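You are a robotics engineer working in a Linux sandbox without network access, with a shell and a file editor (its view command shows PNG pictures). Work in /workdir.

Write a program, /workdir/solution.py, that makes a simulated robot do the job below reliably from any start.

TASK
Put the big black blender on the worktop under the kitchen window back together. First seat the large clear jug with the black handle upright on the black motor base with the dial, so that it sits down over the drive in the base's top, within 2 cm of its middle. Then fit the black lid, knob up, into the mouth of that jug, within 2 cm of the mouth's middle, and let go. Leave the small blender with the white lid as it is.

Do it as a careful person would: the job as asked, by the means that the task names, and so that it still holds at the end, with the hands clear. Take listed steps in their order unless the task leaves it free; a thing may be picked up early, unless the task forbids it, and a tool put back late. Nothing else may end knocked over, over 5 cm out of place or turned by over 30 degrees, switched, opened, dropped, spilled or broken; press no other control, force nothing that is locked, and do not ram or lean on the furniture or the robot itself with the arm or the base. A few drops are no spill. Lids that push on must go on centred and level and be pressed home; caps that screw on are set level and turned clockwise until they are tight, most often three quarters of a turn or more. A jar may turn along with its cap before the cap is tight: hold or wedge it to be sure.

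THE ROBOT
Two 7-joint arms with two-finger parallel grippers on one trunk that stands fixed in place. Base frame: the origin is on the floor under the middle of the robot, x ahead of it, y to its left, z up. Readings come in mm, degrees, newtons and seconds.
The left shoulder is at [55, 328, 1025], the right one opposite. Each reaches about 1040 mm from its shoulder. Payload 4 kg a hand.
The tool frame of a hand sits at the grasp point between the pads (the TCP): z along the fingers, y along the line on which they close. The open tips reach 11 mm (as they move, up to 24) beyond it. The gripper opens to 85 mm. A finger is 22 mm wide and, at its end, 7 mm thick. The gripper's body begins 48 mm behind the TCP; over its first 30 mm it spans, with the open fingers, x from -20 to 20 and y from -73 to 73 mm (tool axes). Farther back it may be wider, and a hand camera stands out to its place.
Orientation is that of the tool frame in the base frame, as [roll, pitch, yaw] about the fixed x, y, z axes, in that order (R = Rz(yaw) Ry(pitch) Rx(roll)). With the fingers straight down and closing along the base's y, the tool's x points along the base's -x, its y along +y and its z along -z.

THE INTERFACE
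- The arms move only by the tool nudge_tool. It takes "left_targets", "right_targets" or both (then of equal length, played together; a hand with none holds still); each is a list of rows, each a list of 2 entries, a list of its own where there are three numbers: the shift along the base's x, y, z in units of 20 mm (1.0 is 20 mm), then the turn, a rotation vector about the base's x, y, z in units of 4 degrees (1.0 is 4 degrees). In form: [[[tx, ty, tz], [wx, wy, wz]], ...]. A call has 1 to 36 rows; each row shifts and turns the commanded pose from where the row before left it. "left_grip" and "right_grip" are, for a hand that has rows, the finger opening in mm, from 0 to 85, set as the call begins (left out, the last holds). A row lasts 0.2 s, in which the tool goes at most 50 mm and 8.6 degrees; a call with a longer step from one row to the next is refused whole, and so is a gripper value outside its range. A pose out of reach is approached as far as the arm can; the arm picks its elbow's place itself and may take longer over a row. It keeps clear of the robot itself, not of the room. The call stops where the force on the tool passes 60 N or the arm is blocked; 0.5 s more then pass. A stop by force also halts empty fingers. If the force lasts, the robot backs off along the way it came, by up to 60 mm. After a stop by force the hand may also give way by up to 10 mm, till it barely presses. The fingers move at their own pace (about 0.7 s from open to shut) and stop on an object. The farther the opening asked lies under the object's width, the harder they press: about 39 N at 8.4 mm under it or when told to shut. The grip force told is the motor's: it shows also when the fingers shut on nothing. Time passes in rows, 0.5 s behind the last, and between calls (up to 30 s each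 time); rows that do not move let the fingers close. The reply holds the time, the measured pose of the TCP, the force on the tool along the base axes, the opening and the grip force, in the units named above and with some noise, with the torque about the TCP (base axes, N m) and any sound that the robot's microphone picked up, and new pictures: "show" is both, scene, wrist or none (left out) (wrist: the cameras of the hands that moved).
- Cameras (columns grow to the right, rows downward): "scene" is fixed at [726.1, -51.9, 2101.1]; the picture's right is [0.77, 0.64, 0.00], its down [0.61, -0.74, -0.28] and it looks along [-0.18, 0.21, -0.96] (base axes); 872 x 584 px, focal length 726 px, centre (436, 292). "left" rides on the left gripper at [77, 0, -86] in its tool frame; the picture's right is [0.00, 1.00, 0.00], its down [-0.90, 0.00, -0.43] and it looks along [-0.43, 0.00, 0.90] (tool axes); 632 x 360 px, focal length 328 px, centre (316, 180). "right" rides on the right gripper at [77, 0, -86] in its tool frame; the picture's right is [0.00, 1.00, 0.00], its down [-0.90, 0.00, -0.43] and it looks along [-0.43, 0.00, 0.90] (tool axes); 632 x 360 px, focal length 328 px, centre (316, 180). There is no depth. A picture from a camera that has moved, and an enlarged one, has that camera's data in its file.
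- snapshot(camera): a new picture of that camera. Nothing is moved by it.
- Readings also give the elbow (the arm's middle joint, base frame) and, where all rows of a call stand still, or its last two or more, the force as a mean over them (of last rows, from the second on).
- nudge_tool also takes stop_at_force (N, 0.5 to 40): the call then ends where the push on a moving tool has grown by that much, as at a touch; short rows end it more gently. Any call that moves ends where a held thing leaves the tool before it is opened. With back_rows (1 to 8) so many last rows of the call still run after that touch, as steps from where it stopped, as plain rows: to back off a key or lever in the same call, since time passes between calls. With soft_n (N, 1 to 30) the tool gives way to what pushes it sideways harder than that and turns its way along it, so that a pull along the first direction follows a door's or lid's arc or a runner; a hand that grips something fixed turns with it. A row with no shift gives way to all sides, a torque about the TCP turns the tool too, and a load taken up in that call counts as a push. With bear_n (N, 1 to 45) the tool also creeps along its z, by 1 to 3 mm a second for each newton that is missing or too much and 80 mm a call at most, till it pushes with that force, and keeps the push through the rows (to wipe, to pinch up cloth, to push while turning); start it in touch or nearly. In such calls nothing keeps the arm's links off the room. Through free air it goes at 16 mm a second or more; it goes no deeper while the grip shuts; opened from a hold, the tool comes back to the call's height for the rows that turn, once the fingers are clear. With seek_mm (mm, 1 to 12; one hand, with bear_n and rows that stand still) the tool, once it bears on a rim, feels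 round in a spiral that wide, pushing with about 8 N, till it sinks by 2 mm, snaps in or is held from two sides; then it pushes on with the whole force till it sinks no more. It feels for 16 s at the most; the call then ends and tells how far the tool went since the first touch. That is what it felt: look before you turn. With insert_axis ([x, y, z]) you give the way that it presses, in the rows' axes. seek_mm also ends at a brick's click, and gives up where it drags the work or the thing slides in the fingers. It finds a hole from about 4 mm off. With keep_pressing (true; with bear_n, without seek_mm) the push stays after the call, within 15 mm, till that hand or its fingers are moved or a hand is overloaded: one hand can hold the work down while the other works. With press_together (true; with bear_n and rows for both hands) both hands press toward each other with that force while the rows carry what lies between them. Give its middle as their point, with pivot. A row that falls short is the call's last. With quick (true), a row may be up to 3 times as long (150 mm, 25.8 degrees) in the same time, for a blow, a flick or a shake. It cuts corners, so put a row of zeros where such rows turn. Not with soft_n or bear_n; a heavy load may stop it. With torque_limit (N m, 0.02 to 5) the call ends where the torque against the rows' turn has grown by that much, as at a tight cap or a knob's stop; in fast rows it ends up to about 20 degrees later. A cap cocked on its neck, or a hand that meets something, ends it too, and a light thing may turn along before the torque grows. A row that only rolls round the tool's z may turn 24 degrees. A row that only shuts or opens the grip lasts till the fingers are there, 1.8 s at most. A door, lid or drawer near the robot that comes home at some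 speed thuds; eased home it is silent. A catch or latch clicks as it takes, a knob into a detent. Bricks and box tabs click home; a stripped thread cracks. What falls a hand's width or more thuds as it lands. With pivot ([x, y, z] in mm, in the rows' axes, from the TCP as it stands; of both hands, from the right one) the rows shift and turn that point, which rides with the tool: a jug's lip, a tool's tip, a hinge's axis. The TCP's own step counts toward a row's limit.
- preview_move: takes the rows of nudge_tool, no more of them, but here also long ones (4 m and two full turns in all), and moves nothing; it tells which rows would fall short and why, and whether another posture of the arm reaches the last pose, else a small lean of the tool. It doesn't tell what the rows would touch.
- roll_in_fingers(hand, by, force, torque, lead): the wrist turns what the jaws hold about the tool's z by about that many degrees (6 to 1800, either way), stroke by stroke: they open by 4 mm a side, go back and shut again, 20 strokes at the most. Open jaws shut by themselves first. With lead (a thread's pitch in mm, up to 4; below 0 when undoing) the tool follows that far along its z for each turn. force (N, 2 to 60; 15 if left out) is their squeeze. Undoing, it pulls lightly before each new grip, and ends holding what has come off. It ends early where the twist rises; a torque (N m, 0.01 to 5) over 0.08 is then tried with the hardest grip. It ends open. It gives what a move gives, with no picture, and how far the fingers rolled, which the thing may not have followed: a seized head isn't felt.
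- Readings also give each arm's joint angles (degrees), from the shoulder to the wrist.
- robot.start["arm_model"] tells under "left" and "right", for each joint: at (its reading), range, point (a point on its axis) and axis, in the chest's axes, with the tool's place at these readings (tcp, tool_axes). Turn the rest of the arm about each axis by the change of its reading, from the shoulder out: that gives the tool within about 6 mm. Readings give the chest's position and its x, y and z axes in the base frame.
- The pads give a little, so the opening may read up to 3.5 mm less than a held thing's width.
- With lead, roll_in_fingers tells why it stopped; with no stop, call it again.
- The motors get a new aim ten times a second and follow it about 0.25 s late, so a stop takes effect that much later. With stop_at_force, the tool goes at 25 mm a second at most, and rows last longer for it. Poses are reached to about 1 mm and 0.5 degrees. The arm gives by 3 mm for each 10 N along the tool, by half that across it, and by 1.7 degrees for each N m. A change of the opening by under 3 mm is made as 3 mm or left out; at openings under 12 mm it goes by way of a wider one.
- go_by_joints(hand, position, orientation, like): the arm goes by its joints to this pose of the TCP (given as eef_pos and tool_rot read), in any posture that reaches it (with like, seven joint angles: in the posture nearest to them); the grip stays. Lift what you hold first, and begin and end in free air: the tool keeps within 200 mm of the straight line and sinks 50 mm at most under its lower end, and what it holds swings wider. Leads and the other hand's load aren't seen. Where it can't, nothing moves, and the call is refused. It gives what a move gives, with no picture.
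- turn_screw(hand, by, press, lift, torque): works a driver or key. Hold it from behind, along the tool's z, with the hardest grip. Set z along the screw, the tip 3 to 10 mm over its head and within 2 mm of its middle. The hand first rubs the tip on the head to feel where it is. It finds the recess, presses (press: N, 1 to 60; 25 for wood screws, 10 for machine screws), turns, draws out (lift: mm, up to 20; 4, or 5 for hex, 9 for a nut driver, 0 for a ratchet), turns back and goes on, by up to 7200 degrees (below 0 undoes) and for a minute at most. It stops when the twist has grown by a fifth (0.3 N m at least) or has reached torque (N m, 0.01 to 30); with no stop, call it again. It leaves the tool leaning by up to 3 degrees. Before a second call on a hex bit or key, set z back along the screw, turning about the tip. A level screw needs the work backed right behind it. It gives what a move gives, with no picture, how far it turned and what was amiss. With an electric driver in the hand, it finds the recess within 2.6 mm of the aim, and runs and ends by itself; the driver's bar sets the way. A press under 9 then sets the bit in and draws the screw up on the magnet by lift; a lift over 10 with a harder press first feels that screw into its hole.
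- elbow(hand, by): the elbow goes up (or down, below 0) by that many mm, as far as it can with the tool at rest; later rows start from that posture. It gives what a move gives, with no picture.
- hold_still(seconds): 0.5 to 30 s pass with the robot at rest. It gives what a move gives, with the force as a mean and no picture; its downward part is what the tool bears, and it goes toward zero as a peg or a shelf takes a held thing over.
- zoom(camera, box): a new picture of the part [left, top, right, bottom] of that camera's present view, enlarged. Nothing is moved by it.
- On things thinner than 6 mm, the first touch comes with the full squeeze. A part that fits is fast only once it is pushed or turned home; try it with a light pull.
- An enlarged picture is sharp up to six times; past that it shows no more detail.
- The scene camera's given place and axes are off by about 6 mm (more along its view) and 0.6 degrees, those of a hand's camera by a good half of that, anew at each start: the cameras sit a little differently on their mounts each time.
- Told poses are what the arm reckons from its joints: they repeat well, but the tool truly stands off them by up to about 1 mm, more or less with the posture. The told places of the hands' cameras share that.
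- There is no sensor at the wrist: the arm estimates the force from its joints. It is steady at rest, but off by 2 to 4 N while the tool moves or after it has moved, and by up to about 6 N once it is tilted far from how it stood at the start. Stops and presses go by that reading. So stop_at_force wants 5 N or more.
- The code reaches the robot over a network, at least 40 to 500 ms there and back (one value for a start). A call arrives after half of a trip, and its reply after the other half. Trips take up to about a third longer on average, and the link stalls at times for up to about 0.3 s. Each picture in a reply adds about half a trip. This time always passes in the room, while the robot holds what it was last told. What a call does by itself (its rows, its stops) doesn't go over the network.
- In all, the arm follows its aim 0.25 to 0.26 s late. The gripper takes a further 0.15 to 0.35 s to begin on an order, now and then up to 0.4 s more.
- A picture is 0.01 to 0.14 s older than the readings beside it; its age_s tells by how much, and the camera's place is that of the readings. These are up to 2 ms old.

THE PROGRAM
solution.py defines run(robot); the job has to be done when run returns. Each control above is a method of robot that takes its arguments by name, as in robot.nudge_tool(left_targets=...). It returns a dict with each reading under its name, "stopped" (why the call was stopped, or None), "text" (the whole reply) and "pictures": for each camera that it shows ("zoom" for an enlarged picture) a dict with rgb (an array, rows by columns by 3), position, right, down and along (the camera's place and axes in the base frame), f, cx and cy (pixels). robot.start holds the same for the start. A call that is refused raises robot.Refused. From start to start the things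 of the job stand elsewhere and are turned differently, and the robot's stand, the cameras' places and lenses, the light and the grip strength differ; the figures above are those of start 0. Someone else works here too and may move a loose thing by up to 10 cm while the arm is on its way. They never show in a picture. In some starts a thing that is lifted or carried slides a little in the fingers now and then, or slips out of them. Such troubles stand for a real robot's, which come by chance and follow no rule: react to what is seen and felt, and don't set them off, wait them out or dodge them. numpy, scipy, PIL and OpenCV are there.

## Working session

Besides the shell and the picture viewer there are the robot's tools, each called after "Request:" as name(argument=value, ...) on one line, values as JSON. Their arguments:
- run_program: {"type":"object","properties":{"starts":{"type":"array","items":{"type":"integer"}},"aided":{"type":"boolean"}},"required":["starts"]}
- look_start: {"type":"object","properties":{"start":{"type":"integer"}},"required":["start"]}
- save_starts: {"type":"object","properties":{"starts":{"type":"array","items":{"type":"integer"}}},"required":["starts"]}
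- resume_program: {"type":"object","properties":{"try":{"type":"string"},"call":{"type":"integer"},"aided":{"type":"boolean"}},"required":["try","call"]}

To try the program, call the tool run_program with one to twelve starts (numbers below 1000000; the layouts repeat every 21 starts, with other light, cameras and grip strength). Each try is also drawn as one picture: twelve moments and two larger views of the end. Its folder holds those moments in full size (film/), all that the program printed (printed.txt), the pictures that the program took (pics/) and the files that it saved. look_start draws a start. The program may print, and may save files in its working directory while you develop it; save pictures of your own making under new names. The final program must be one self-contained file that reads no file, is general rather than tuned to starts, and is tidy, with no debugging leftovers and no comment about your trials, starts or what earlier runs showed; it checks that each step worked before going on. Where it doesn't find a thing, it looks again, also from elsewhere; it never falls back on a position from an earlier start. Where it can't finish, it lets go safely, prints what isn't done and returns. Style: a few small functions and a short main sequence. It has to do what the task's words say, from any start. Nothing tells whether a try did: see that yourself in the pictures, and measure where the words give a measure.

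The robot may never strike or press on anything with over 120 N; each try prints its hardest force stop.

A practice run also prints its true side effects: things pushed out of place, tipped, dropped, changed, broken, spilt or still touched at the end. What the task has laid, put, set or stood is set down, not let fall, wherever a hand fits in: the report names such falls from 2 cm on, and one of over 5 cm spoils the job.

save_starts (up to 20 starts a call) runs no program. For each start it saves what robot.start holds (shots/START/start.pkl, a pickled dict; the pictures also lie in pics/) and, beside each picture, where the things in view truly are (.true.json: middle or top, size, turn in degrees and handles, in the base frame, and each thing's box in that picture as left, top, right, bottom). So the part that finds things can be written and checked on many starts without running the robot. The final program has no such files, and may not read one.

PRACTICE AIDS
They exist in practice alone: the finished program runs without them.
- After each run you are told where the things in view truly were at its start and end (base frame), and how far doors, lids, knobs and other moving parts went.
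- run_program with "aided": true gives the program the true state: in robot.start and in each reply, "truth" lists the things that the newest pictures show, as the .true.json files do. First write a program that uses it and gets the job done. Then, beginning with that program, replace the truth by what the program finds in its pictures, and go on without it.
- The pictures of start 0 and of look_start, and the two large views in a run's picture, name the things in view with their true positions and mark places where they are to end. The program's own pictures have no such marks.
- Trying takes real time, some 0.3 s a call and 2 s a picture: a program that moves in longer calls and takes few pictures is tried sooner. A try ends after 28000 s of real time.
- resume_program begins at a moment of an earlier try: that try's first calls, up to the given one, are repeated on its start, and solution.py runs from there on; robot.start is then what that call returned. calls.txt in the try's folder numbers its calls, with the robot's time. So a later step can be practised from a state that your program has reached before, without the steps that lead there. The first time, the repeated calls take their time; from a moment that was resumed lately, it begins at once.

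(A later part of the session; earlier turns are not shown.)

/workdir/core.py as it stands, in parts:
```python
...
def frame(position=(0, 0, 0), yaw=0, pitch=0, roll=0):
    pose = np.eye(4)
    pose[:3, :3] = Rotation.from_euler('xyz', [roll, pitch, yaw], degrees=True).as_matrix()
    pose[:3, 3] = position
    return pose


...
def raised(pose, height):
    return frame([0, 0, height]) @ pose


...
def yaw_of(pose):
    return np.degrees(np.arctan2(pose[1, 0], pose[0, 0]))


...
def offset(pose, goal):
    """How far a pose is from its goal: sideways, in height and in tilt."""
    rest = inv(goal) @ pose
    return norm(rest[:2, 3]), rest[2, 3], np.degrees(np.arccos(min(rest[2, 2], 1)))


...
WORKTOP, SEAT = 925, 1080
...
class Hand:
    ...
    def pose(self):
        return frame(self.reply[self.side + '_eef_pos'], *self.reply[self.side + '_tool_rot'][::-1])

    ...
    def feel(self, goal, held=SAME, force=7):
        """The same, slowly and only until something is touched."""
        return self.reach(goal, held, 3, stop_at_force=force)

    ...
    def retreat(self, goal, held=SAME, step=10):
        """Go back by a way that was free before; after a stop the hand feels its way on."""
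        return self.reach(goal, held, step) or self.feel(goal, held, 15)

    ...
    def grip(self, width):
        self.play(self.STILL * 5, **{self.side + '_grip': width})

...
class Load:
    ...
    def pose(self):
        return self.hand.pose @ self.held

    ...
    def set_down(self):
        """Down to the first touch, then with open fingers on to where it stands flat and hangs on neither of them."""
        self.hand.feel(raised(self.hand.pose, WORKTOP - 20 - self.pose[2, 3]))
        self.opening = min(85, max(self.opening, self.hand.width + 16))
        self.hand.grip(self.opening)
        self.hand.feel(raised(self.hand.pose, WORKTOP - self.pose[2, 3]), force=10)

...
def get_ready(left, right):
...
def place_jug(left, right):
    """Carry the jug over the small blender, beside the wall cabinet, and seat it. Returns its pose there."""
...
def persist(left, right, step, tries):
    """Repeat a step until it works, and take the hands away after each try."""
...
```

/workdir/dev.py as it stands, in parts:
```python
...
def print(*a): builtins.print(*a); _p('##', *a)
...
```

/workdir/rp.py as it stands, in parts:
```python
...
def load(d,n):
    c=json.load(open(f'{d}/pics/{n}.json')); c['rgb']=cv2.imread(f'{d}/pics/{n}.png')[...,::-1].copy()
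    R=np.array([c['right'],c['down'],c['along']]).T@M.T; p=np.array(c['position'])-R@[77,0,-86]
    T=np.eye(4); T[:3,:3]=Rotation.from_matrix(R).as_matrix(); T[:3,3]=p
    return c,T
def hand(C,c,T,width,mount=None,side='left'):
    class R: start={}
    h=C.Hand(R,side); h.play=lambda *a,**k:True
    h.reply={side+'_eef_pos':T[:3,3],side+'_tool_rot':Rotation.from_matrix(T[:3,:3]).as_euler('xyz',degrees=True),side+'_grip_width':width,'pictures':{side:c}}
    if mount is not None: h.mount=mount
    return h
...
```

```bash
cd /workdir && sed -n 400,800p core.py; cat dev.py; cat ex26.py; cat ex25.py
```

```text
            self.hand.move(goal, self.held)
        elif self.hand.reply['stopped']:
            raise Setback('the arm was stopped')
        self.trail.append(goal)
        self.watch(self)

    def take_back(self):
        with suppress(Setback):
            self.watch(self)
        for goal in reversed(self.trail):
            if not self.hand.retreat(goal, self.held, 15):
                break
            self.hand.raise_elbow(200)
        self.set_down()

    def set_down(self):
        """Down to the first touch, then with open fingers on to where it stands flat and hangs on neither of them."""
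        self.hand.feel(raised(self.hand.pose, WORKTOP - 20 - self.pose[2, 3]))
        self.opening = min(85, max(self.opening, self.hand.width + 16))
        self.hand.grip(self.opening)
        self.hand.feel(raised(self.hand.pose, WORKTOP - self.pose[2, 3]), force=10)

    def let_go(self):
        self.hand.grip(self.opening)
        self.hand.retreat(backed(self.hand.pose, 65), step=6)


SHOULDER, NEAR, FAR = np.array([60, 330, 1025]), 268, 720
PARKED, MIDWAY = pointing([280, -480, 1280], 0, 25), pointing([330, 50, 1150], 35, 10)
LOOKOUTS = [pointing([330, 380, 1330], 0, 32), pointing([340, 130, 1320], -8, 40), pointing([330, 250, 1330], 15, 45),
            pointing([360, 0, 1320], -20, 40), pointing([320, 470, 1320], -15, 42)]


def wrist_of(tool):
    return backed(tool, 310)[:3, 3]


def stretch(tool):
    """How far the left wrist is from its shoulder; the arm can do NEAR to FAR."""
    return norm(wrist_of(tool) - SHOULDER)


def drawn_back(pose, base):
    return frame([min(0, base[0, 3] - 220 - pose[0, 3]), 0, 0]) @ pose


def get_ready(left, right):
    for hand, station in ((left, LOOKOUTS[0]), (right, PARKED)):
        calibrated = hand.calibrate()
        hand.move(frame([270 - hand.pose[0, 3], 0, 1260 - hand.pose[2, 3]]) @ hand.pose)
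        hand.unwind(station)
        if not calibrated and not hand.calibrate():
            print(f'The {hand.side} camera is used as it was told, without calibration.')


def find(left, thing, first, xs):
    """Look for a thing from one lookout after the other, until it is seen plainly or twice in one place."""
    leads = []
    for lookout in np.roll(LOOKOUTS, -first, 0):
        left.move(lookout)
        pose, support = search(left.look(), thing, xs, (-230, 680))
        if support > 0.55 or support > 0.35 and any(offset(pose, lead)[0] < 8 for lead in leads):
            return pose
        leads.append(pose)
    raise Setback(f'the {thing.name} is not to be seen')


def close_in(hand, opening, thing, pose, stages):
    """Go through tool poses given in the thing's frame: measure it from the first two, then see that it stays put."""
    hand.grip(opening)
    for count, stage in enumerate(stages):
        hand.move(pose @ stage)
        reach, slack = ((10, 10, 0), STANDING) if count < 2 else ((0, 0, 0), MEASURED)
        pose = locate(hand.look(), thing, [pose], reach, slack)
    return pose


def park(right):
    if right.pose[0, 3] > 320:
        right.retreat(backed(right.pose, 45))
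    if right.pose[1, 3] > MIDWAY[1, 3]:
        right.reach(MIDWAY)
    right.reach(PARKED)
    right.unwind(PARKED)


def withdraw(left):
    """Leave whatever is between the open fingers and return to the first lookout."""
    if left.pose[0, 3] > 380 or left.pose[2, 3] < 1250:
        left.retreat(backed(left.pose, 45))
        left.reach(raised(left.pose, max(0, 1300 - left.pose[2, 3])))
    left.reach(LOOKOUTS[0], left_grip=85)
    left.unwind(LOOKOUTS[0])


# ---------------------------------------------------------------- the jug

def handle_grasp(down):
    """One finger through the handle's loop and one above it, so that its top bar cannot fall out."""
    return TOP_BAR @ frame(pitch=12.3) @ frame(roll=-down) @ frame(yaw=5, roll=-90) @ frame([0, 0, 4])


def plan_handle(hand, jug, way):
    """Stages to the flattest grasp from which the arm can take the jug along a way, with room to spare; or None."""
    jug = frame([-12, 0, 0]) @ jug
    for down in range(0, 41, 4):
        stages = [raised(backed(handle_grasp(down + max(0, far - 45) / 5), far), max(0, far - 105))
                  for far in (160, 132, 105, 75, 48, 22, 0)]
        carrying = [pose @ stages[-1] for pose in (raised(jug, 200), *way)]
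        if hand.can_follow([jug @ stage for stage in stages] + carrying):
            return stages
    return None


def watch_handle(load):
    """See with the carrying hand's camera whether the jug has tipped between the pads by more than can be allowed."""
    view, tool = load.hand.look(), load.hand.pose
    handle = placed(JUG._replace(dark=[HANDLE]), load.held_at_first)
    slides = [frame([-0.4 * sag, 0, -min(sag, 6)], -sag, min(sag, 13)) for sag in range(0, 43, 3)]
    guess, _ = best(best_shift(view, handle, tool @ slide, (8, 6, 3)) for slide in slides)
    seen, support = fit(view, handle, guess, (4, 2, 5, 2, 2, 4))
    if support > 0.4 and yaw_of(inv(tool) @ seen) < -12:
        load.pose = seen @ load.held_at_first
        raise Setback('the jug has tipped in the fingers')


def shift_jug(left, right, jug, base):
    """Stand the jug in front of the robot, with either hand, so that one grasp serves both to lift and to seat it."""
    withdraw(left)
    spot = frame([base[0, 3] - 260, -20, WORKTOP + 20], -90)
    for hand in (left, right):
        if stages := plan_handle(hand, jug, [raised(spot, 180), spot]):
            with Load(hand, close_in(hand, 36, JUG, jug, stages), watch_handle) as load:
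                load.lift(base)
                for goal in (raised(load.pose, 180), raised(spot, 180), raised(spot, 15)):
                    load.carry(goal)
                load.set_down()
                load.let_go()
            return
    raise Setback('neither hand can reach the jug')


def carry_jug(load, lane):
    """Along the lane and down to just above the base, keeping the shoulder and the forearm off their stops."""
    left = load.hand
    load.carry(raised(load.pose, 180))
    would_wind_shoulder = left.joints[0] < 0 < left.joints[5]
    load.carry(lane[0], CARRYING if would_wind_shoulder else None)
    left.raise_elbow(200)
    load.carry(lane[1])
    would_wind_forearm = left.joints[5] < -5
    left.raise_elbow(-50 if would_wind_forearm else 200)
    load.carry(raised(load.pose, -112))


def watch_jug(right, load):
    """See with the right camera where the jug is; it may have sagged and swung about the bar in the fingers."""
    guesses = [load.pose @ TOP_BAR @ frame(yaw=-12 * sag, pitch=-7 * sag) @ inv(TOP_BAR) for sag in (0, 0.5, 1)]
    load.pose = locate(right.look(), JUG, guesses, (20, 20, 10), (6, 6, 6, 3, 3, 4))
    return load.pose


def centre_jug(right, load, goal):
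    for _ in range(4):
        load.hand.move(goal, load.held)
        sideways, _, tilt = offset(watch_jug(right, load), goal)
        if sideways < 1.2 and tilt < 1.5:
            break


def seat_jug(right, load, base):
    """Bring the foot down between the lugs of the base and let go once it sits there. Returns the jug's pose."""
    seat = base @ frame(yaw=-90)
    for shift in ((25, -35, 18), (0, 0, 16)):
        watch_jug(right, load)
        load.carry(frame(shift) @ seat)
    watch_jug(right, load)
    for x, y in ((0, 0), (3, 0), (0, -3), (0, 3), (-3, 0)):
        centre_jug(right, load, frame([x, y, 14]) @ seat)
        load.hand.feel(raised(load.hand.pose, -26))
        if sits(watch_jug(right, load), seat):
            load.hand.grip(load.opening)
            if sits(jug := watch_jug(right, load), seat):
                load.let_go()
                load.pose = jug
                return watch_jug(right, load)
            load.hand.grip(0)
        load.hand.reach(raised(load.hand.pose, 14 - offset(load.pose, seat)[1]), step=5)
    raise Setback('the jug does not sit down on the base')


def place_jug(left, right):
    """Carry the jug over the small blender, beside the wall cabinet, and seat it. Returns its pose there."""
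    base = find(left, BASE, 0, (590, 930))
    x, y, _ = base[:3, 3]
    jug = find(left, JUG, 1, (330, x - 130))
    lane = [frame([x + ahead, y - 40, SEAT + 150], -90) for ahead in (-240, 35)]
    stages = plan_handle(left, jug, lane)
    if stages is None:
        shift_jug(left, right, jug, base)
        raise Setback('the jug had to be shifted first')
    with Load(left, close_in(left, 36, JUG, jug, stages), watch_handle) as load:
        load.lift(base)
        carry_jug(load, lane)
        try:
            right.grip(0)
            right.move(MIDWAY)
            right.move(pointing([x - 240, y - 90, SEAT + 80], 30, -8) @ frame([-77, 0, 86]))
            base = locate(right.look(), BASE, [base], (20, 20, 3), (5, 5, 2, 0.15, 0.15, 3))
            jug = seat_jug(right, load, base)
        finally:
            park(right)
    if not sits(jug, base):
        raise Setback('the jug did not stay in its seat')
    return frame([*jug[:2, 3], SEAT], yaw_of(jug))


# ---------------------------------------------------------------- the lid

DIPPED = frame(pitch=2.5, roll=-5)


def knob_grasp(azimuth, down):
    """The pads on the knob, with their tips just clear of the lid's plate."""
    height = 19.5 + 21 * np.sin(np.radians(down)) + 11 * np.cos(np.radians(down))
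    return frame(yaw=azimuth) @ pointing([-3, 0, height], 0, down)


def plan_lid(lid, mouth):
    """The square lid's pose, by one of its four sides, and a grasp that the arm can do both here and at the mouth."""
    plans = [(None, -np.inf)]
    for down, azimuth, quarter in grid(range(16, 41, 4), range(32, 61, 2), range(0, 360, 90)):
        side, grasp = lid @ frame(yaw=quarter), knob_grasp(azimuth, down)
        heading = yaw_of(side @ frame(yaw=azimuth))
        room = min(FAR - stretch(raised(mouth, 12) @ DIPPED @ grasp), FAR - 90 - stretch(side @ grasp),
                   stretch(drawn_back(side, mouth) @ grasp) - NEAR, mouth[0, 3] - 222 - wrist_of(side @ grasp)[0],
                   3 * (heading + 15), 3 * (100 - heading), 20)
        if room > 0:
            plans.append(((side, grasp), room - abs(down - 30) / 5 - abs(azimuth - 42) / 5))
    return best(plans)[0]


def reach_knob(left, lid, grasp):
    """Bring the fingers down round the knob. Returns the lid's pose."""
    stages = [raised(backed(grasp, far), height) for far, height in ((50, 130), (25, 70), (0, 28), (0, 0))]
    return close_in(left, 60, LID, lid, stages)


def watch_lid(load):
    """See how the lid lies in the fingers; it may have drooped between the pads."""
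    guesses = [load.hand.pose @ frame(pitch=droop) for droop in (0, -10)]
    load.pose = locate(load.hand.look(), placed(LID, load.held), guesses, (0, 0, 0), (4, 1, 4, 2, 5, 2)) @ load.held


def turn_lid(left, lid, mouth):
    """Turn the lid on the worktop, so that one grasp serves both to lift and to fit it."""
    turn = (25 + yaw_of(mouth) - yaw_of(lid) + 45) % 90 - 45
    with Load(left, reach_knob(left, lid, knob_grasp(65 - turn / 2 - yaw_of(lid), 55)), watch_lid) as load:
        load.lift(mouth)
        load.carry(load.pose @ frame(yaw=turn))
        load.set_down()
        load.let_go()


def press_home(load, mouth):
    """Slide the plug's far corner into the mouth, under the cabinet, then level the lid, press it down and let go."""
    for goal in (frame([-3, -8, 11]) @ DIPPED, frame([2, 2, 9]) @ DIPPED, frame([1.5, 1.5, 5])):
        load.hand.feel(mouth @ goal, load.held)
    load.hand.feel(raised(mouth, -6), load.held, 9)
    load.let_go()


def fetch_lid(left, mouth):
    """Take the lid from the worktop, past the wall cabinet, into the mouth."""
    lid = find(left, LID, 0, (330, mouth[0, 3] - 110))
    plan = plan_lid(lid, mouth)
    if plan is None:
        turn_lid(left, lid, mouth)
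        raise Setback('the lid had to be turned first')
    with Load(left, reach_knob(left, *plan), watch_lid) as load:
        load.lift(mouth)
        for goal in (raised(load.pose, 130), mouth @ frame([-230, -45, -170]), mouth @ frame([-230, -45, 28]),
                     mouth @ frame([-4, -40, 28]), mouth @ frame([-4, -38, 24]), mouth @ frame([-4, -36, 13]) @ DIPPED):
            load.carry(goal)
        press_home(load, mouth)


def refit_lid(left, lid, mouth):
    """Take hold of a lid that has caught on the rim and fit it again, a little towards its low side."""
    grasp = knob_grasp(40, 22)
    left.grip(60)
    for distance in (90, 45, 0):
        left.move(backed(lid @ grasp, distance))
    with Load(left, lid, watch_lid) as load:
        press_home(load, frame(60 * lid[:3, 2] * [1, 1, 0]) @ mouth)


def look_at_mouth(left, jug):
    """The poses of the jug's mouth, told by its handle, and of the lid on it; None if no lid is there."""
    left.move(jug @ MOUTH @ pointing([-150, -110, 63], 36, 22))
    view = left.look()
    view.hide(grid((-170, 200), (40, 200), (30, 60)), jug @ MOUTH)
    mouth = locate(view, JUG._replace(dark=[HANDLE]), [jug], (0, 0, 0), (3, 0.2, 0.3, 0.1, 0.1, 3)) @ MOUTH
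    lid, contrast = best_shift(view, LID, mouth @ frame([0, -12, 4]), (20, 30, 6))
    return mouth, locate(view, LID, [lid], (0, 0, 0), (4, 4, 4, 3, 3, 3)) if contrast > 0.08 else None


def place_lid(left, jug):
    mouth, lid = look_at_mouth(left, jug)
    if lid is None:
        fetch_lid(left, mouth)
    elif not sits(lid, mouth):
        refit_lid(left, lid, mouth)
    mouth, lid = look_at_mouth(left, jug)
    if lid is None or not sits(lid, mouth):
        raise Setback('the lid does not sit in the mouth')


# ---------------------------------------------------------------- the job

def persist(left, right, step, tries):
    """Repeat a step until it works, and take the hands away after each try."""
    for remaining in reversed(range(tries)):
        try:
            return step()
        except Setback as setback:
            if not remaining:
                raise
            print(f'Trying again: {setback}.')
        finally:
            withdraw(left)
            park(right)


def run(robot):
    left, right = Hand(robot, 'left'), Hand(robot, 'right')
    undone = 'the jug is not on its base and the lid is not on the jug'
    try:
        get_ready(left, right)
        jug = persist(left, right, lambda: place_jug(left, right), 8)
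        undone = 'the lid is not on the jug'
        persist(left, right, lambda: place_lid(left, jug), 12)
        print('The jug is seated on its base and the lid is in its mouth.')
    except (Setback, robot.Refused) as setback:
        print(f'Not done: {undone} ({setback}).')


# ======== development wrapper: logs only ========
import builtins, pickle, sys
np.set_printoptions(precision=1, suppress=True, linewidth=200)
_OUT = open('out.txt', 'w'); _LOG = []; _KNOWN = {}; _STATE = {}
def _p(*a): builtins.print(*a, file=_OUT, flush=True)
def print(*a): builtins.print(*a); _p('##', *a)
def _six(T): return np.r_[T[:3, 3], Rotation.from_matrix(T[:3, :3]).as_euler('xyz', degrees=True)]
def _callers():
    f = sys._getframe(2)
    while f:
        n = f.f_code.co_name
        if (n == '__exit__' or not n.startswith(('_', '<'))) and n not in ('move', 'feel', 'reach', 'play', 'grip', 'carry', 'swing', 'unwind'): return n
        f = f.f_back
def _true(name):
    K = _KNOWN
    if name == 'jug':
        j = K['blender jug']; m = K['jug blender jug mouth']['top']
        src = np.array([[0, 0, 227], [108, 0, 141], [27.5, 0, 117.5]]); dst = np.array([m, j['handles'][0], j['centre']])
        if j['tilt'] <= 0: return frame([m[0], m[1], m[2] - 227], j['yaw'])
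        R, _ = Rotation.align_vectors(dst - dst.mean(0), src - src.mean(0)); T = np.eye(4); T[:3, :3] = R.as_matrix(); T[:3, 3] = dst.mean(0) - R.apply(src.mean(0)); return T
    if name == 'lid': l = K['blender lid']; return frame(np.array(l['centre']) - [0, 0, 21], l['yaw'])
    b = K['jug blender base']; return frame(b['top'], b['yaw'])
def _err(name, T):
    try: G = _true(name)
    except KeyError: return str(_six(T))
    t = _KNOWN['blender lid']['tilt'] if name == 'lid' else _KNOWN['blender jug']['tilt'] if name == 'jug' else 0
    c = np.array([0, 0, 21. if name == 'lid' else 0])
    return 'true %s y%.0f t%d err %s y%.1f t%.1f' % (np.round(G[:3, 3]).astype(int), yaw_of(G), t, apply(T, c) - apply(G, c), (yaw_of(T) - yaw_of(G) + 45) % 90 - 45, offset(T, SAME)[2])
def _m(self, ok):
    r = self.reply
    _p('m %.0f' % r['clock'], self.side[0], _callers(), np.round(self.pose[:3, 3]).astype(int), np.round(r[self.side + '_joint angles']).astype(int), 'E', np.round(r[self.side + '_elbow']).astype(int), 'F', np.round(r[self.side + '_force']).astype(int), 'w%.0f' % self.width, 'STOP ' + r['stopped'][:90] if not ok else '')
_play = Hand.play
def _play2(self, rows, **o):
    ok = _play(self, rows, **o); r = self.reply
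    for t in r.get('truth') or []: _KNOWN[t['name']] = t
    if 'show' in o:
        c = dict(r['pictures'][self.side]); c['png'] = cv2.imencode('.png', c.pop('rgb'))[1]
        _LOG.append(dict(tag='look', cam=self.side, view=c, known=dict(_KNOWN), tool=self.pose, width=self.width, mount=self.mount, calls=[], clock=r['clock']))
    elif rows[0] != Hand.STILL[0] or not ok: _m(self, ok)
    for l in r['text'].split('\n'):
        if 'reach' in l or 'sound' in l or 'heard' in l: _p('!!', l[:160])
    return ok
Hand.play = _play2
_swing = Hand.swing
def _swing2(self, goal, **o):
    r = _swing(self, goal, **o); _m(self, not self.reply['stopped'])
    if not r: _p('!! swing refused', o)
    return r
Hand.swing = _swing2
_elb = Hand.raise_elbow
def _elb2(self, *a):
    before = self.reply; _elb(self, *a); _p('elbow', *a, 'refused' if self.reply is before else self.reply['text'].split('\n')[0][:150]); _m(self, not self.reply['stopped'])
Hand.raise_elbow = _elb2
_fit = fit
def fit(view, thing, start, slack):
    r = _fit(view, thing, start, slack); _STATE.setdefault('fits', []).append(r)
    if not thing.dark: _p('calib', _six(inv(r[0]) @ view.pose), 'sup %.2f' % r[1]); _LOG[-1]['tag'] = 'calib'
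    return r
_locate = locate
def locate(view, thing, guesses, reach, slack):
    f = sys._getframe(1); who = f.f_code.co_name; _STATE['fits'] = []
    held = f.f_locals['load'].held if who == 'watch_lid' else SAME
    try: return _locate(view, thing, guesses, reach, slack)
    finally:
        T, s = _STATE['fits'][int(np.argmax([s - 0.02 * k for k, (_, s) in enumerate(_STATE['fits'])]))]; _LOG[-1]['tag'] = who; _LOG[-1]['calls'].append((thing.name, guesses[0] @ held, reach, slack, T @ held, s))
        _p('see %d' % (len(_LOG) - 1), who, thing.name, 'sup %.2f' % s, _err(thing.name, T @ held), *(('slid', _six(inv(guesses[0]) @ T)) if who == 'watch_lid' else ()))
_wh = watch_handle
def watch_handle(load):
    _STATE['fits'] = []; tool = load.hand.pose
    try: _wh(load)
    finally:
        T, s = _STATE['fits'][-1]; J = T @ load.held_at_first; _LOG[-1]['tag'] = 'watch_handle'; _LOG[-1]['calls'].append(('jug', tool @ load.held_at_first, None, None, J, s))
        _p('hand %d' % (len(_LOG) - 1), 'sup %.2f' % s, 'tip %.1f' % offset(J, tool @ load.held_at_first)[2], 'w%.0f' % load.hand.width, 'G%.0f' % load.hand.reply[load.hand.side + '_gripper_force'], _err('jug', J))
_search = search
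def search(view, thing, xs, ys):
    T, s = _search(view, thing, xs, ys); _LOG[-1]['tag'] = 'search'; _LOG[-1]['calls'].append((thing.name, None, xs, ys, T, s))
    _p('see %d search' % (len(_LOG) - 1), thing.name, 'sup %.2f' % s, _err(thing.name, T)); return T, s
_run = run
def run(robot):
    try: _run(robot)
    finally: pickle.dump(_LOG, open('log.pkl', 'wb'))


# fixture: loosen the fingers for a moment after the n-th leg of the jug's way, once for each n
_AT = [5]
_watch = watch_handle
def watch_handle(load):
    if _AT and len(load.trail) == _AT[0] and not hasattr(load, 'done'):
        load.done = _AT.pop(0); load.hand.grip(33); load.hand.grip(0); print('loosened after leg', load.done, 'width', load.hand.width)
    _watch(load)


# fixture: loosen the fingers for a moment after the n-th leg of the jug's way, once for each n
_AT = [2, 3, 5]
_watch = watch_handle
def watch_handle(load):
    if _AT and len(load.trail) == _AT[0] and not hasattr(load, 'done'):
        load.done = _AT.pop(0); load.hand.grip(33); load.hand.grip(0); print('loosened after leg', load.done, 'width', load.hand.width)
    _watch(load)
def _job(robot):
    left, right = Hand(robot, 'left'), Hand(robot, 'right')
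    get_ready(left, right)
    persist(left, right, lambda: place_jug(left, right), 7)
_run = _job
```

```bash
cd /workdir && ls runs | tail -8; for d in runs/059*; do echo == $d; done; d=$(ls -d runs/059*11* | head -1); grep -n "loosened" -B8 -A48 $d/out.txt | cut -c1-190
```

```text
056_start139
057_start139
058_start13
058_start5
059_start11
059_start19
059_start20
059_start5
== runs/059_start11
== runs/059_start19
== runs/059_start20
== runs/059_start5
31-hand 13 sup 0.94 tip 3.5 w20 G34 true [ 496  479 1227] y-90 t3 err [-4.4 -4.9 -1.6] y-1.2 t3.5
32-elbow 200 clock: 100.3
33-m 100 l carry_jug [ 499  400 1440] [  7 -26  11 110  28   5  79] E [-121  357 1404] F [-2  4 -2] w20 
34-m 104 l carry_jug [ 774  397 1443] [-4 13  2 77 35 -1 67] E [ 152  341 1435] F [-2  4 -3] w20 
35-hand 14 sup 0.98 tip 3.2 w20 G34 true [ 768  477 1229] y-89 t3 err [ 0.6 -4.7 -1.7] y-2.6 t3.1
36-elbow 200 clock: 108.3
37-m 108 l carry_jug [ 774  398 1443] [-4 13  2 77 35 -1 67] E [ 152  341 1435] F [-2  4 -4] w20 
38-m 111 l carry_jug [ 774  398 1329] [ 18  16  31  95  17 -22  78] E [ 178  298 1427] F [-3  2 -6] w20 
39:## loosened after leg 5 width 26.9
40-hand 15 sup 0.87 tip 20.0 w27 G32 true [ 778  417 1102] y-108 t19 err [-3.4 -3.6  0.4] y0.7 t20.3
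41-hand 16 sup 0.85 tip 20.0 w27 G32 true [ 780  417 1103] y-108 t19 err [-5.1 -3.4  0.1] y0.7 t20.2
42-m 126 l retreat [ 777  391 1331] [ 51  33  71  95 -21 -23 110] E [ 216  153 1373] F [-2  3  1] w29 
43-elbow 200 clock: 129.2
44-m 129 l take_back [ 776  392 1330] [ 18  21  16  94 -43 -38 155] E [ 204  289 1418] F [-2  1  4] w29 
45-m 132 l retreat [ 778  393 1436] [ 28  18  31  80 -63 -23 176] E [ 179  274 1425] F [-1  2 -3] w25 
46-elbow 200 clock: 133.6
47-m 134 l take_back [ 778  393 1436] [ 28  18  31  80 -63 -23 176] E [ 179  274 1425] F [-1  2 -3] w25 
48-m 140 l retreat [ 502  393 1437] [140  28 156 116 -29  -8 140] E [ -83  187 1394] F [-2  2 -4] w25 
49-!! heard: thud, thud, thud
50-elbow 200 clock: 141.5
51-m 142 l take_back [ 502  393 1437] [148  26 159 116 -50 -11 163] E [ -91  214 1401] F [-2  3 -4] w25 
52-m 144 l retreat [ 507  307 1416] [124  39 139 116 -59  -3 156] E [ -77   98 1349] F [-1  2 -4] w25 
53-!! left hand out of reach, approached as far as the arm can: row 7 (row 7: the arm would meet the robot's body; short by 15.0 mm and 0.0 degrees)
54-elbow 200 clock: 145.8
55-m 146 l take_back [ 506  307 1416] [129  36 139 116 -76  -8 175] E [ -86  124 1362] F [-2  4 -3] w25 
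56-m 150 l retreat [ 490  148 1302] [117  33  79 113 -97 -62 177] E [ -37  115 1374] F [-4  4 -2] w28 STOP stopped in row 18 (left hand): the arm was blocked; the commanded pose is now the m
57-m 153 l retreat [ 490  140 1299] [101  22  50 111 -90 -81 177] E [  35  168 1413] F [-6  5  3] w28 STOP stopped in row 8 (left hand): the force on the tool changed by as much as was asked
58-m 155 l set_down [ 490  142 1298] [102  22  50 111 -90 -81 176] E [  36  173 1415] F [-4  5 -2] w28 STOP stopped in row 3 (left hand): the force on the tool changed by as much as was aske
59-m 163 l set_down [ 490  142 1301] [101  22  50 111 -90 -81 177] E [  36  171 1414] F [-6  6  1] w45 STOP stopped in row 3 (left hand): the force on the tool changed by as much as was aske
60-m 168 l retreat [ 435  110 1287] [  82   19   11  110  -90 -102  175] E [  84  195 1423] F [-2  5 -4] w45 
61-## Trying again: the jug has tipped in the fingers.
62-m 169 l retreat [ 396   88 1279] [  78   21   -2  108  -92 -112  174] E [  97  184 1418] F [-4  4 -3] w45 
63-m 171 l withdraw [ 396   88 1282] [  68   22  -15  108  -90 -117  175] E [ 123  189 1416] F [-3  6 -4] w45 
64-!! left hand out of reach, approached as far as the arm can: row 1 (row 1: joint 6, 7 at its end (1 is at the shoulder); short by 18.0 mm and 0.0 degrees)
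65-m 176 l withdraw [ 329  380 1330] [  70  -46    4  102 -126  -90  133] E [ -39  614 1319] F [-2  1 -5] w64 
66-m 185 l withdraw [ 330  380 1329] [  3 -40   9 102   0  60   8] E [-209  348 1348] F [-2  2 -4] w72 
67-m 186 r park [ 280 -480 1280] [  5 -52  30 113  -3  53  28] E [-267 -367 1287] F [2 4 1] w85 
68-m 187 r park [ 280 -480 1280] [  5 -52  30 113  -3  53  28] E [-267 -367 1287] F [2 4 1] w85 
69-m 188 l find [ 330  380 1331] [  3 -40   9 102  -1  60   8] E [-209  348 1348] F [-2  2 -4] w74 
70-see 17 search motor base sup 0.79 true [ 730  525 1080] y-90 t0 err [4.2 0.4 0.1] y0.2 t0.0
71-m 193 l find [ 340  130 1320] [-14 -30 -34  89  -4  67 -16] E [-151  284 1386] F [ 1  3 -3] w75 
72-see 18 search jug sup 0.14 true [ 368  -73 1451] y77 t145 err [  43.3   11.1 -525.5] y-43.2 t0.0
73-m 198 l find [ 330  250 1330] [-22 -31 -28  85   2  80 -22] E [-143  252 1385] F [ 0  1 -5] w76 
74-see 19 search jug sup 0.16 true [ 445   76 1457] y97 t142 err [ 168.7  183.5 -532.4] y-7.4 t0.0
75-m 205 l find [ 359    0 1321] [-24 -21 -59  80  -2  63 -21] E [ -87  275 1415] F [-2  3 -4] w77 
76-see 20 search jug sup 0.17 true [ 344 -204 1452] y65 t145 err [ 245.   460.3 -527.5] y40.2 t0.0
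77-m 214 l find [ 320  470 1321] [ 20 -34  39  87  -6  79  36] E [-155  417 1376] F [-1 -1 -2] w78 
78-see 21 search jug sup 0.20 true [ 172  317 1402] y40 t144 err [ 418.   242.9 -476.8] y-28.7 t0.0
79-m 218 l find [ 330  380 1329] [ -3 -39  10 102  -7  60  14] E [-206  320 1350] F [-2  1 -3] w78 
80-see 22 search jug sup 0.19 true [ 365  183 1470] y88 t151 err [ 228.8  360.  -544.6] y13.8 t0.0
81-## Trying again: the jug is not to be seen.
82-m 221 l withdraw [ 330  380 1331] [ -4 -39   9 102  -7  60  14] E [-205  318 1351] F [-1  3 -3] w79 
83-m 223 l withdraw [ 330  379 1329] [  2 -40   9 102   0  60   8] E [-209  347 1348] F [ 0  3 -5] w79 
84-m 224 r park [ 280 -480 1280] [  5 -52  30 113  -3  53  28] E [-267 -367 1287] F [1 4 2] w85 
85-m 225 r park [ 280 -480 1280] [  5 -52  30 113  -3  53  28] E [-267 -367 1287] F [1 4 2] w85 
86-m 226 l find [ 330  380 1330] [  3 -40   9 102   0  60   8] E [-209  348 1348] F [-1  1 -4] w79 
87-see 23 search motor base sup 0.82 true [ 730  525 1080] y-90 t0 err [3.7 0.  0. ] y0.2 t0.0
```

```bash
cd /workdir && d=$(ls -d runs/059*20* | head -1); grep -n "loosened" -B8 -A40 $d/out.txt | cut -c1-190
```

```text
30-hand 13 sup 0.91 tip 3.2 w20 G42 true [ 491  373 1226] y-91 t3 err [-2.1 -2.6 -0.3] y-0.2 t3.3
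31-elbow 200 clock: 82.5
32-m 82 l carry_jug [ 497  299 1441] [ 10 -24  -7 108  75  22  26] E [-110  365 1408] F [ 1 -2 -6] w20 
33-m 86 l carry_jug [ 772  299 1442] [ 3 13 -6 76 91 14 12] E [ 154  330 1435] F [ 3 -2 -6] w20 
34-hand 14 sup 0.94 tip 3.7 w20 G42 true [ 766  373 1226] y-91 t3 err [-4.1 -4.1 -1.7] y-0.7 t3.7
35-elbow 200 clock: 88.5
36-m 88 l carry_jug [ 772  299 1442] [ 3 13 -6 77 93 14 11] E [ 154  330 1435] F [ 1 -1 -4] w20 
37-m 90 l carry_jug [ 771  299 1330] [-11  17 -25  94 140  28 -34] E [ 178  358 1428] F [ 2 -1 -6] w20 
38:## loosened after leg 5 width 27.6
39-hand 15 sup 0.90 tip 14.9 w28 G31 true [ 800  338 1108] y-104 t15 err [-5.4 -4.2 -1.6] y0.7 t15.3
40-hand 16 sup 0.90 tip 15.0 w28 G31 true [ 800  338 1108] y-104 t15 err [-5.2 -4.5 -1.5] y0.4 t15.4
41-m 102 l retreat [ 781  297 1326] [  5  20 -16  85 109  41   7] E [ 206  322 1420] F [ 2  2 -5] w28 
42-elbow 200 clock: 102.3
43-m 102 l take_back [ 781  297 1325] [  5  20 -16  85 109  41   7] E [ 206  322 1419] F [ 0  0 -6] w28 
44-m 105 l retreat [ 780  297 1438] [  5  19 -18  66  86  40  38] E [ 198  324 1422] F [ 2 -1 -6] w28 
45-elbow 200 clock: 106.2
46-m 106 l take_back [ 781  297 1438] [  5  19 -18  66  86  40  38] E [ 198  324 1422] F [ 2 -1 -6] w28 
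47-m 111 l retreat [ 508  298 1435] [  8 -17 -20 101  76  46  36] E [ -61  352 1427] F [ 3  0 -6] w29 
48-elbow 200 clock: 112.2
49-m 112 l take_back [ 507  297 1435] [  8 -17 -20 101  76  46  36] E [ -61  352 1427] F [ 3  0 -6] w29 
50-m 117 l retreat [ 489   33 1333] [ 37  22 -49  89 100 104  12] E [ 187  245 1417] F [ 2  2 -7] w30 
51-elbow 200 clock: 117.9
52-m 118 l take_back [ 489   33 1332] [ 40  20 -43  89  98 102  12] E [ 173  243 1421] F [ 2 -1 -4] w30 
53-m 121 l retreat [ 485   31 1174] [ 49  30 -32 107  96 102 -16] E [ 201  179 1391] F [-3 -5 34] w30 
54-elbow 200 clock: 122.2
55-m 122 l take_back [ 484   31 1173] [ 53  28 -26 106  94  98 -17] E [ 183  175 1396] F [-3 -5 34] w30 
56-m 123 l set_down [ 484   31 1172] [ 53  28 -26 106  93  98 -16] E [ 182  177 1397] F [ 0  0 -4] w31 STOP stopped in row 3 (left hand): the force on the tool changed by as much as was aske
57-m 131 l set_down [ 484   31 1174] [ 54  28 -25 106  94  99 -17] E [ 182  175 1397] F [ 1 -1  2] w27 STOP stopped in row 4 (left hand): the force on the tool changed by as much as was aske
58-m 135 l retreat [ 423   11 1177] [ 64  28 -24 105  87 104 -17] E [ 152  158 1398] F [ 2 -1 -6] w28 
59-## Trying again: the jug has tipped in the fingers.
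60-m 137 l retreat [ 380   -2 1180] [ 74  28 -17 103  82 106 -17] E [ 117  146 1399] F [ 1 -1 -4] w28 
61-m 139 l withdraw [ 380   -2 1300] [ 74  19 -17  91  85 107   4] E [ 103  201 1423] F [ 2 -1 -4] w29 
62-m 144 l withdraw [ 331  380 1329] [ 65 -45   5 102  52  87 -45] E [ -59  602 1323] F [ 2  0 -6] w31 
63-m 148 l withdraw [ 331  380 1329] [  3 -40   9 102   1  60   8] E [-208  349 1349] F [ 2  0 -4] w33 
64-m 148 r park [ 280 -480 1280] [  5 -52  30 113  -3  53  29] E [-266 -365 1289] F [2 2 4] w85 
65-m 149 r park [ 280 -480 1279] [  5 -52  30 113  -3  53  29] E [-266 -365 1289] F [2 2 4] w85 
66-m 150 l find [ 330  380 1330] [  4 -40  10 102   0  60   8] E [-210  354 1347] F [ 0  0 -5] w34 
67-see 17 search motor base sup 0.83 true [ 730  425 1080] y-90 t0 err [0.8 2.8 0. ] y0.3 t0.0
68-m 155 l find [ 340  130 1318] [-13 -30 -34  90  -4  67 -16] E [-151  287 1386] F [ 1  0 -6] w36 
69-see 18 search jug sup 0.29 true [ 390  -75 1400] y79 t131 err [ -36.2  290.1 -475. ] y-12.5 t0.0
70-m 161 l find [ 331  251 1331] [-22 -30 -28  84   2  81 -23] E [-142  254 1386] F [ 2  0 -5] w40 
71-see 19 search jug sup 0.19 true [ 465   82 1403] y98 t128 err [ -64.6  146.6 -478.5] y38.2 t0.0
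72-m 166 l find [ 359   -1 1320] [-24 -21 -58  81  -3  63 -20] E [ -88  274 1415] F [ 1  1 -7] w44 
73-see 20 search jug sup 0.19 true [ 363 -214 1403] y66 t132 err [ -38.8  285.  -478.5] y-40.4 t0.0
74-m 174 l find [ 320  469 1321] [ 20 -34  39  87  -6  79  36] E [-154  414 1377] F [ 0 -1 -3] w50 
75-see 21 search jug sup 0.19 true [ 226  362 1244] y41 t132 err [ 182.7  -69.8 -318.6] y-17.1 t0.0
76-m 178 l find [ 330  380 1329] [ -3 -39  10 102  -7  60  15] E [-206  319 1351] F [ 0  0 -5] w54 
77-see 22 search jug sup 0.24 true [ 385  174 1429] y90 t139 err [ -11.2  212.4 -504.1] y37.1 t0.0
78-## Trying again: the jug is not to be seen.
```

```bash
cd /workdir && cp core.py core_v5c.py && python3 - <<'EOF'
s = open('core.py').read()
old = s[s.index("        self.trail.append(goal)\n"):s.index("    def set_down(self):")]
new = '''        self.trail.append(self.hand.pose)
        self.watch(self)

    def has_tipped(self):
        with suppress(Setback):
            self.watch(self)
        return offset(self.held, self.held_at_first)[2] > 12

    def take_back(self):
        """Back the way it came; a load that has tipped hangs lower, so it goes higher up."""
        for tool in reversed(self.trail):
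            self.hand.retreat(raised(tool, 70 if self.has_tipped() else 0), step=15)
        if self.has_tipped():
            self.stand_up(self.trail[0] @ self.held_at_first)
        self.set_down()

    def stand_up(self, place):
        """Rest its lowest edge on the worktop at a place, and turn it upright about that edge."""
        self.hand.retreat(frame((place - self.pose)[:3, 3] * [1, 1, 0]) @ self.hand.pose)
        self.hand.feel(raised(self.hand.pose, WORKTOP - self.pose[2, 3]))
        self.hand.retreat(frame([*self.pose[:2, 3], WORKTOP + 5], yaw_of(place)), self.held)

'''
s = s.replace(old, new)
open('core.py', 'w').write(s)
EOF
cat > ex27.py <<'EOF'


# fixture: loosen the fingers for a moment after the n-th leg of the jug's way, once for each n
_AT = [5]
_watch = watch_handle
def watch_handle(load):
    if _AT and len(load.trail) == _AT[0] and not hasattr(load, 'done'):
        load.done = _AT.pop(0); load.hand.grip(33); load.hand.grip(0); print('loosened after leg', load.done, 'width', load.hand.width)
    _watch(load)
def _job(robot):
    left, right = Hand(robot, 'left'), Hand(robot, 'right')
    get_ready(left, right)
    persist(left, right, lambda: place_jug(left, right), 5)
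_run = _job
EOF
cat core.py dev.py ex27.py > solution.py && python3 -c "import ast;ast.parse(open('solution.py').read())"
```

```text
(no output)
```

Request:
run_program(starts=[11,20,9,14], aided=true)

```text
start 11: the program ran to its end; ended at 418 s after 154 calls; force stops 0; side effects: none; picture: runs/060_start11/film.png
truly, at the start (base frame, mm): blender jug middle [517.0, 31.0, 1043.0], turned -90.0 degrees; jug blender base top [730.0, 525.0, 1080.0], turned -90.0 degrees; blender lid middle [472.0, 504.0, 946.0], turned -166.0 degrees; jug blender jug mouth top [517.0, 58.0, 1152.0], turned -90.0 degrees; personal blender mix button middle [608.0, 350.0, 1000.0], slid to -0.0 (shut 0.0, open 2.0); blender cup middle [660.0, 350.0, 1138.0], turned -90.0 degrees; cup lid middle [660.0, 350.0, 1213.0], turned -90.0 degrees; personal blender middle [660.0, 350.0, 1004.0], turned -90.0 degrees; paper towel roll middle [670.0, -500.0, 1073.0], turned -90.0 degrees; jug blender speed dial middle [628.0, 525.0, 985.0], turned to 0.0 degrees (shut 0.0, open 120.0); jug blender paddle middle [517.0, 58.0, 943.0], turned to 0.0 degrees (shut 0.0, open 360.0); air fryer heat dial middle [607.0, 55.0, 1189.0], turned to 0.0 degrees (shut 0.0, open 210.0); paper towel stand middle [670.0, -500.0, 1082.0], turned -90.0 degrees; dishwasher tablet middle [301.0, 672.0, 937.0], turned 1.0 degrees; air fryer left basket middle [701.0, 151.0, 1002.0], slid to 0.0 (shut 0.0, open 200.0); dishwasher tablet dish middle [318.0, 686.0, 935.0], turned 0.0 degrees
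truly, at the end (base frame, mm): blender jug middle [731.0, 497.0, 1198.0], turned -91.0 degrees; blender lid middle [472.0, 504.0, 946.0], turned -166.0 degrees; jug blender jug mouth top [731.0, 525.0, 1307.0], turned -91.0 degrees; cup lid middle [660.0, 350.0, 1213.0], turned -90.0 degrees; blender cup middle [660.0, 350.0, 1138.0], turned -90.0 degrees; paper towel roll middle [670.0, -500.0, 1073.0], turned -90.0 degrees; air fryer heat dial middle [607.0, 55.0, 1189.0], turned to 0.0 degrees (shut 0.0, open 210.0)
truly, parts that move: personal blender mix button slides from 0 (shut) to 2 (open) mm: -0 at the start, -0 to -0 on the way, -0 at the end; jug blender speed dial turns from 0 (shut) to 120 (open) degrees: 0 at the start, 0 to 0 on the way, 0 at the end; jug blender paddle turns from 0 (shut) to 360 (open) degrees: 0 at the start, -1.2 to 0 on the way, -0.7 at the end; air fryer heat dial turns from 0 (shut) to 210 (open) degrees: 0 at the start, 0 to 0 on the way, 0 at the end; air fryer left basket slides from 0 (shut) to 200 (open) mm: 0 at the start, 0 to 0 on the way, 0 at the end; air fryer left start button slides from 0 (shut) to 2 (open) mm: -0 at the start, -0 to -0 on the way, -0 at the end; personal blender paddle turns from 0 (shut) to 360 (open) degrees: 0 at the start, 0 to 0 on the way, 0 at the end; air fryer right start button slides from 0 (shut) to 2 (open) mm: -0 at the start, -0 to -0 on the way, -0 at the end
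Trying again: the jug is not where it was expected.
loosened after leg 5 width 22.7
Trying again: the jug has tipped in the fingers.

start 20: the program ran to its end; ended at 345 s after 155 calls; force stops 0; side effects: none; picture: runs/060_start20/film.png
truly, at the start (base frame, mm): blender jug middle [474.0, 96.0, 1043.0], turned -90.0 degrees; jug blender base top [730.0, 425.0, 1080.0], turned -90.0 degrees; blender lid middle [505.0, 480.0, 946.0], turned 77.0 degrees; jug blender jug mouth top [474.0, 123.0, 1152.0], turned -90.0 degrees; personal blender mix button middle [608.0, 250.0, 1000.0], slid to -0.0 (shut 0.0, open 2.0); blender cup middle [660.0, 250.0, 1138.0], turned -90.0 degrees; jug blender paddle middle [474.0, 123.0, 943.0], turned to 0.0 degrees (shut 0.0, open 360.0); jug blender speed dial middle [628.0, 425.0, 985.0], turned to 0.0 degrees (shut 0.0, open 120.0); cup lid middle [660.0, 250.0, 1213.0], turned -90.0 degrees; dishwasher tablet middle [301.0, 572.0, 937.0], turned 1.0 degrees; dishwasher tablet dish middle [318.0, 586.0, 935.0], turned 0.0 degrees; personal blender middle [660.0, 250.0, 1004.0], turned -90.0 degrees; air fryer left start button middle [614.0, 80.0, 1189.0], slid to -0.0 (shut 0.0, open 2.0); air fryer heat dial middle [607.0, -45.0, 1189.0], turned to 0.0 degrees (shut 0.0, open 210.0); jug blender middle [730.0, 425.0, 1006.0], turned -90.0 degrees; strawberry middle [526.0, 644.0, 944.0], turned -88.0 degrees
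truly, at the end (base frame, mm): blender jug middle [730.0, 397.0, 1198.0], turned -91.0 degrees; jug blender base top [730.0, 425.0, 1080.0], turned -90.0 degrees; blender lid middle [505.0, 480.0, 946.0], turned 77.0 degrees; jug blender jug mouth top [731.0, 424.0, 1307.0], turned -91.0 degrees; cup lid middle [660.0, 250.0, 1213.0], turned -90.0 degrees; blender cup middle [660.0, 250.0, 1138.0], turned -90.0 degrees; air fryer left start button middle [614.0, 80.0, 1189.0], slid to -0.0 (shut 0.0, open 2.0); dishwasher tablet middle [301.0, 572.0, 937.0], turned 1.0 degrees; corner bowl cupboard door middle [372.0, 624.0, 1701.0], turned to 0.0 degrees (shut 0.0, open 105.0); dishwasher tablet dish middle [318.0, 586.0, 935.0], turned 0.0 degrees
truly, parts that move: personal blender mix button slides from 0 (shut) to 2 (open) mm: -0 at the start, -0 to -0 on the way, -0 at the end; jug blender paddle turns from 0 (shut) to 360 (open) degrees: 0 at the start, 0 to 3.3 on the way, 3.2 at the end; jug blender speed dial turns from 0 (shut) to 120 (open) degrees: 0 at the start, 0 to 0 on the way, 0 at the end; air fryer left start button slides from 0 (shut) to 2 (open) mm: -0 at the start, -0 to -0 on the way, -0 at the end; air fryer heat dial turns from 0 (shut) to 210 (open) degrees: 0 at the start, 0 to 0 on the way, 0 at the end; air fryer right basket slides from 0 (shut) to 200 (open) mm: 0 at the start, 0 to 0 on the way, 0 at the end; corner bowl cupboard door turns from 0 (shut) to 105 (open) degrees: 0 at the start, 0 to 0 on the way, 0 at the end; personal blender paddle turns from 0 (shut) to 360 (open) degrees: 0 at the start, 0 to 0 on the way, 0 at the end
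Trying again: the jug is not where it was expected.
loosened after leg 5 width 28.0
Trying again: the jug has tipped in the fingers.

start 9: the program ran to its end; ended at 348 s after 134 calls; force stops 0; side effects: none; picture: runs/060_start9/film.png
truly, at the start (base frame, mm): blender jug middle [476.0, 42.0, 1043.0], turned -90.0 degrees; jug blender base top [730.0, 475.0, 1080.0], turned -90.0 degrees; blender lid middle [545.0, 466.0, 946.0], turned -96.0 degrees; jug blender jug mouth top [476.0, 69.0, 1152.0], turned -90.0 degrees; blender cup middle [660.0, 300.0, 1138.0], turned -90.0 degrees; personal blender paddle middle [660.0, 300.0, 1093.0], turned to 0.0 degrees (shut 0.0, open 360.0); cup lid middle [660.0, 300.0, 1213.0], turned -90.0 degrees; personal blender middle [660.0, 300.0, 1004.0], turned -90.0 degrees; jug blender speed dial middle [628.0, 475.0, 985.0], turned to 0.0 degrees (shut 0.0, open 120.0); jug blender paddle middle [476.0, 69.0, 943.0], turned to 0.0 degrees (shut 0.0, open 360.0); dishwasher tablet middle [301.0, 622.0, 937.0], turned 1.0 degrees; dishwasher tablet dish middle [318.0, 636.0, 935.0], turned 0.0 degrees; paper towel roll middle [670.0, -550.0, 1073.0], turned -90.0 degrees; jug blender middle [730.0, 475.0, 1006.0], turned -90.0 degrees; paper towel stand middle [670.0, -550.0, 1082.0], turned -90.0 degrees; air fryer heat dial middle [607.0, 5.0, 1189.0], turned to 0.0 degrees (shut 0.0, open 210.0)
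truly, at the end (base frame, mm): blender jug middle [731.0, 451.0, 1198.0], turned -91.0 degrees; blender lid middle [545.0, 466.0, 946.0], turned -96.0 degrees; jug blender jug mouth top [732.0, 478.0, 1307.0], turned -91.0 degrees; cup lid middle [660.0, 300.0, 1213.0], turned -90.0 degrees; blender cup middle [660.0, 300.0, 1138.0], turned -90.0 degrees; personal blender paddle middle [660.0, 300.0, 1093.0], turned to 0.0 degrees (shut 0.0, open 360.0); paper towel roll middle [670.0, -550.0, 1073.0], turned -90.0 degrees
truly, parts that move: personal blender paddle turns from 0 (shut) to 360 (open) degrees: 0 at the start, 0 to 0 on the way, 0 at the end; jug blender speed dial turns from 0 (shut) to 120 (open) degrees: 0 at the start, 0 to 0 on the way, 0 at the end; jug blender paddle turns from 0 (shut) to 360 (open) degrees: 0 at the start, -0.1 to 0.8 on the way, 0.7 at the end; air fryer heat dial turns from 0 (shut) to 210 (open) degrees: 0 at the start, 0 to 0 on the way, 0 at the end; air fryer right basket slides from 0 (shut) to 200 (open) mm: 0 at the start, 0 to 0 on the way, 0 at the end; air fryer left start button slides from 0 (shut) to 2 (open) mm: -0 at the start, -0 to -0 on the way, -0 at the end; personal blender mix button slides from 0 (shut) to 2 (open) mm: -0 at the start, -0 to -0 on the way, -0 at the end; air fryer right start button slides from 0 (shut) to 2 (open) mm: -0 at the start, -0 to -0 on the way, -0 at the end
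loosened after leg 5 width 27.3
Trying again: the jug has tipped in the fingers.

start 14: the program ran to its end; ended at 360 s after 134 calls; force stops 0; side effects: none; picture: runs/060_start14/film.png
truly, at the start (base frame, mm): blender jug middle [474.0, -103.0, 1043.0], turned -90.0 degrees; jug blender base top [730.0, 425.0, 1080.0], turned -90.0 degrees; blender lid middle [481.0, 346.0, 946.0], turned 51.0 degrees; jug blender jug mouth top [474.0, -76.0, 1152.0], turned -90.0 degrees; blender cup middle [660.0, 250.0, 1138.0], turned -90.0 degrees; personal blender paddle middle [660.0, 250.0, 1093.0], turned to 0.0 degrees (shut 0.0, open 360.0); personal blender mix button middle [608.0, 250.0, 1000.0], slid to -0.0 (shut 0.0, open 2.0); cup lid middle [660.0, 250.0, 1213.0], turned -90.0 degrees; jug blender speed dial middle [628.0, 425.0, 985.0], turned to 0.0 degrees (shut 0.0, open 120.0); personal blender middle [660.0, 250.0, 1004.0], turned -90.0 degrees; jug blender middle [730.0, 425.0, 1006.0], turned -90.0 degrees; air fryer left start button middle [614.0, 80.0, 1189.0], slid to -0.0 (shut 0.0, open 2.0); air fryer right start button middle [614.0, -170.0, 1189.0], slid to -0.0 (shut 0.0, open 2.0); jug blender paddle middle [474.0, -76.0, 943.0], turned to 0.0 degrees (shut 0.0, open 360.0); dishwasher tablet middle [301.0, 572.0, 937.0], turned 1.0 degrees; strawberry middle [567.0, 643.0, 944.0], turned -93.0 degrees
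truly, at the end (base frame, mm): blender jug middle [728.0, 401.0, 1198.0], turned -91.0 degrees; jug blender base top [730.0, 425.0, 1080.0], turned -90.0 degrees; blender lid middle [481.0, 346.0, 946.0], turned 51.0 degrees; jug blender jug mouth top [729.0, 428.0, 1307.0], turned -91.0 degrees; cup lid middle [660.0, 250.0, 1213.0], turned -90.0 degrees; blender cup middle [660.0, 250.0, 1138.0], turned -90.0 degrees; personal blender paddle middle [660.0, 250.0, 1093.0], turned to 0.0 degrees (shut 0.0, open 360.0); air fryer left start button middle [614.0, 80.0, 1189.0], slid to -0.0 (shut 0.0, open 2.0); corner bowl cupboard door middle [372.0, 624.0, 1701.0], turned to 0.0 degrees (shut 0.0, open 105.0); dishwasher tablet dish middle [318.0, 586.0, 935.0], turned 0.0 degrees; personal blender mix button middle [608.0, 250.0, 1000.0], slid to -0.0 (shut 0.0, open 2.0)
truly, parts that move: personal blender paddle turns from 0 (shut) to 360 (open) degrees: 0 at the start, 0 to 0 on the way, 0 at the end; personal blender mix button slides from 0 (shut) to 2 (open) mm: -0 at the start, -0 to -0 on the way, -0 at the end; jug blender speed dial turns from 0 (shut) to 120 (open) degrees: 0 at the start, 0 to 0 on the way, 0 at the end; air fryer left start button slides from 0 (shut) to 2 (open) mm: -0 at the start, -0 to -0 on the way, -0 at the end; air fryer right start button slides from 0 (shut) to 2 (open) mm: -0 at the start, -0 to -0 on the way, -0 at the end; jug blender paddle turns from 0 (shut) to 360 (open) degrees: 0 at the start, -0.1 to 1.3 on the way, 0.9 at the end; air fryer heat dial turns from 0 (shut) to 210 (open) degrees: 0 at the start, 0 to 0 on the way, 0 at the end; air fryer right basket slides from 0 (shut) to 200 (open) mm: 0 at the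 start, 0 to 0 on the way, 0 at the end
loosened after leg 5 width 27.6
Trying again: the jug has tipped in the fingers.
```

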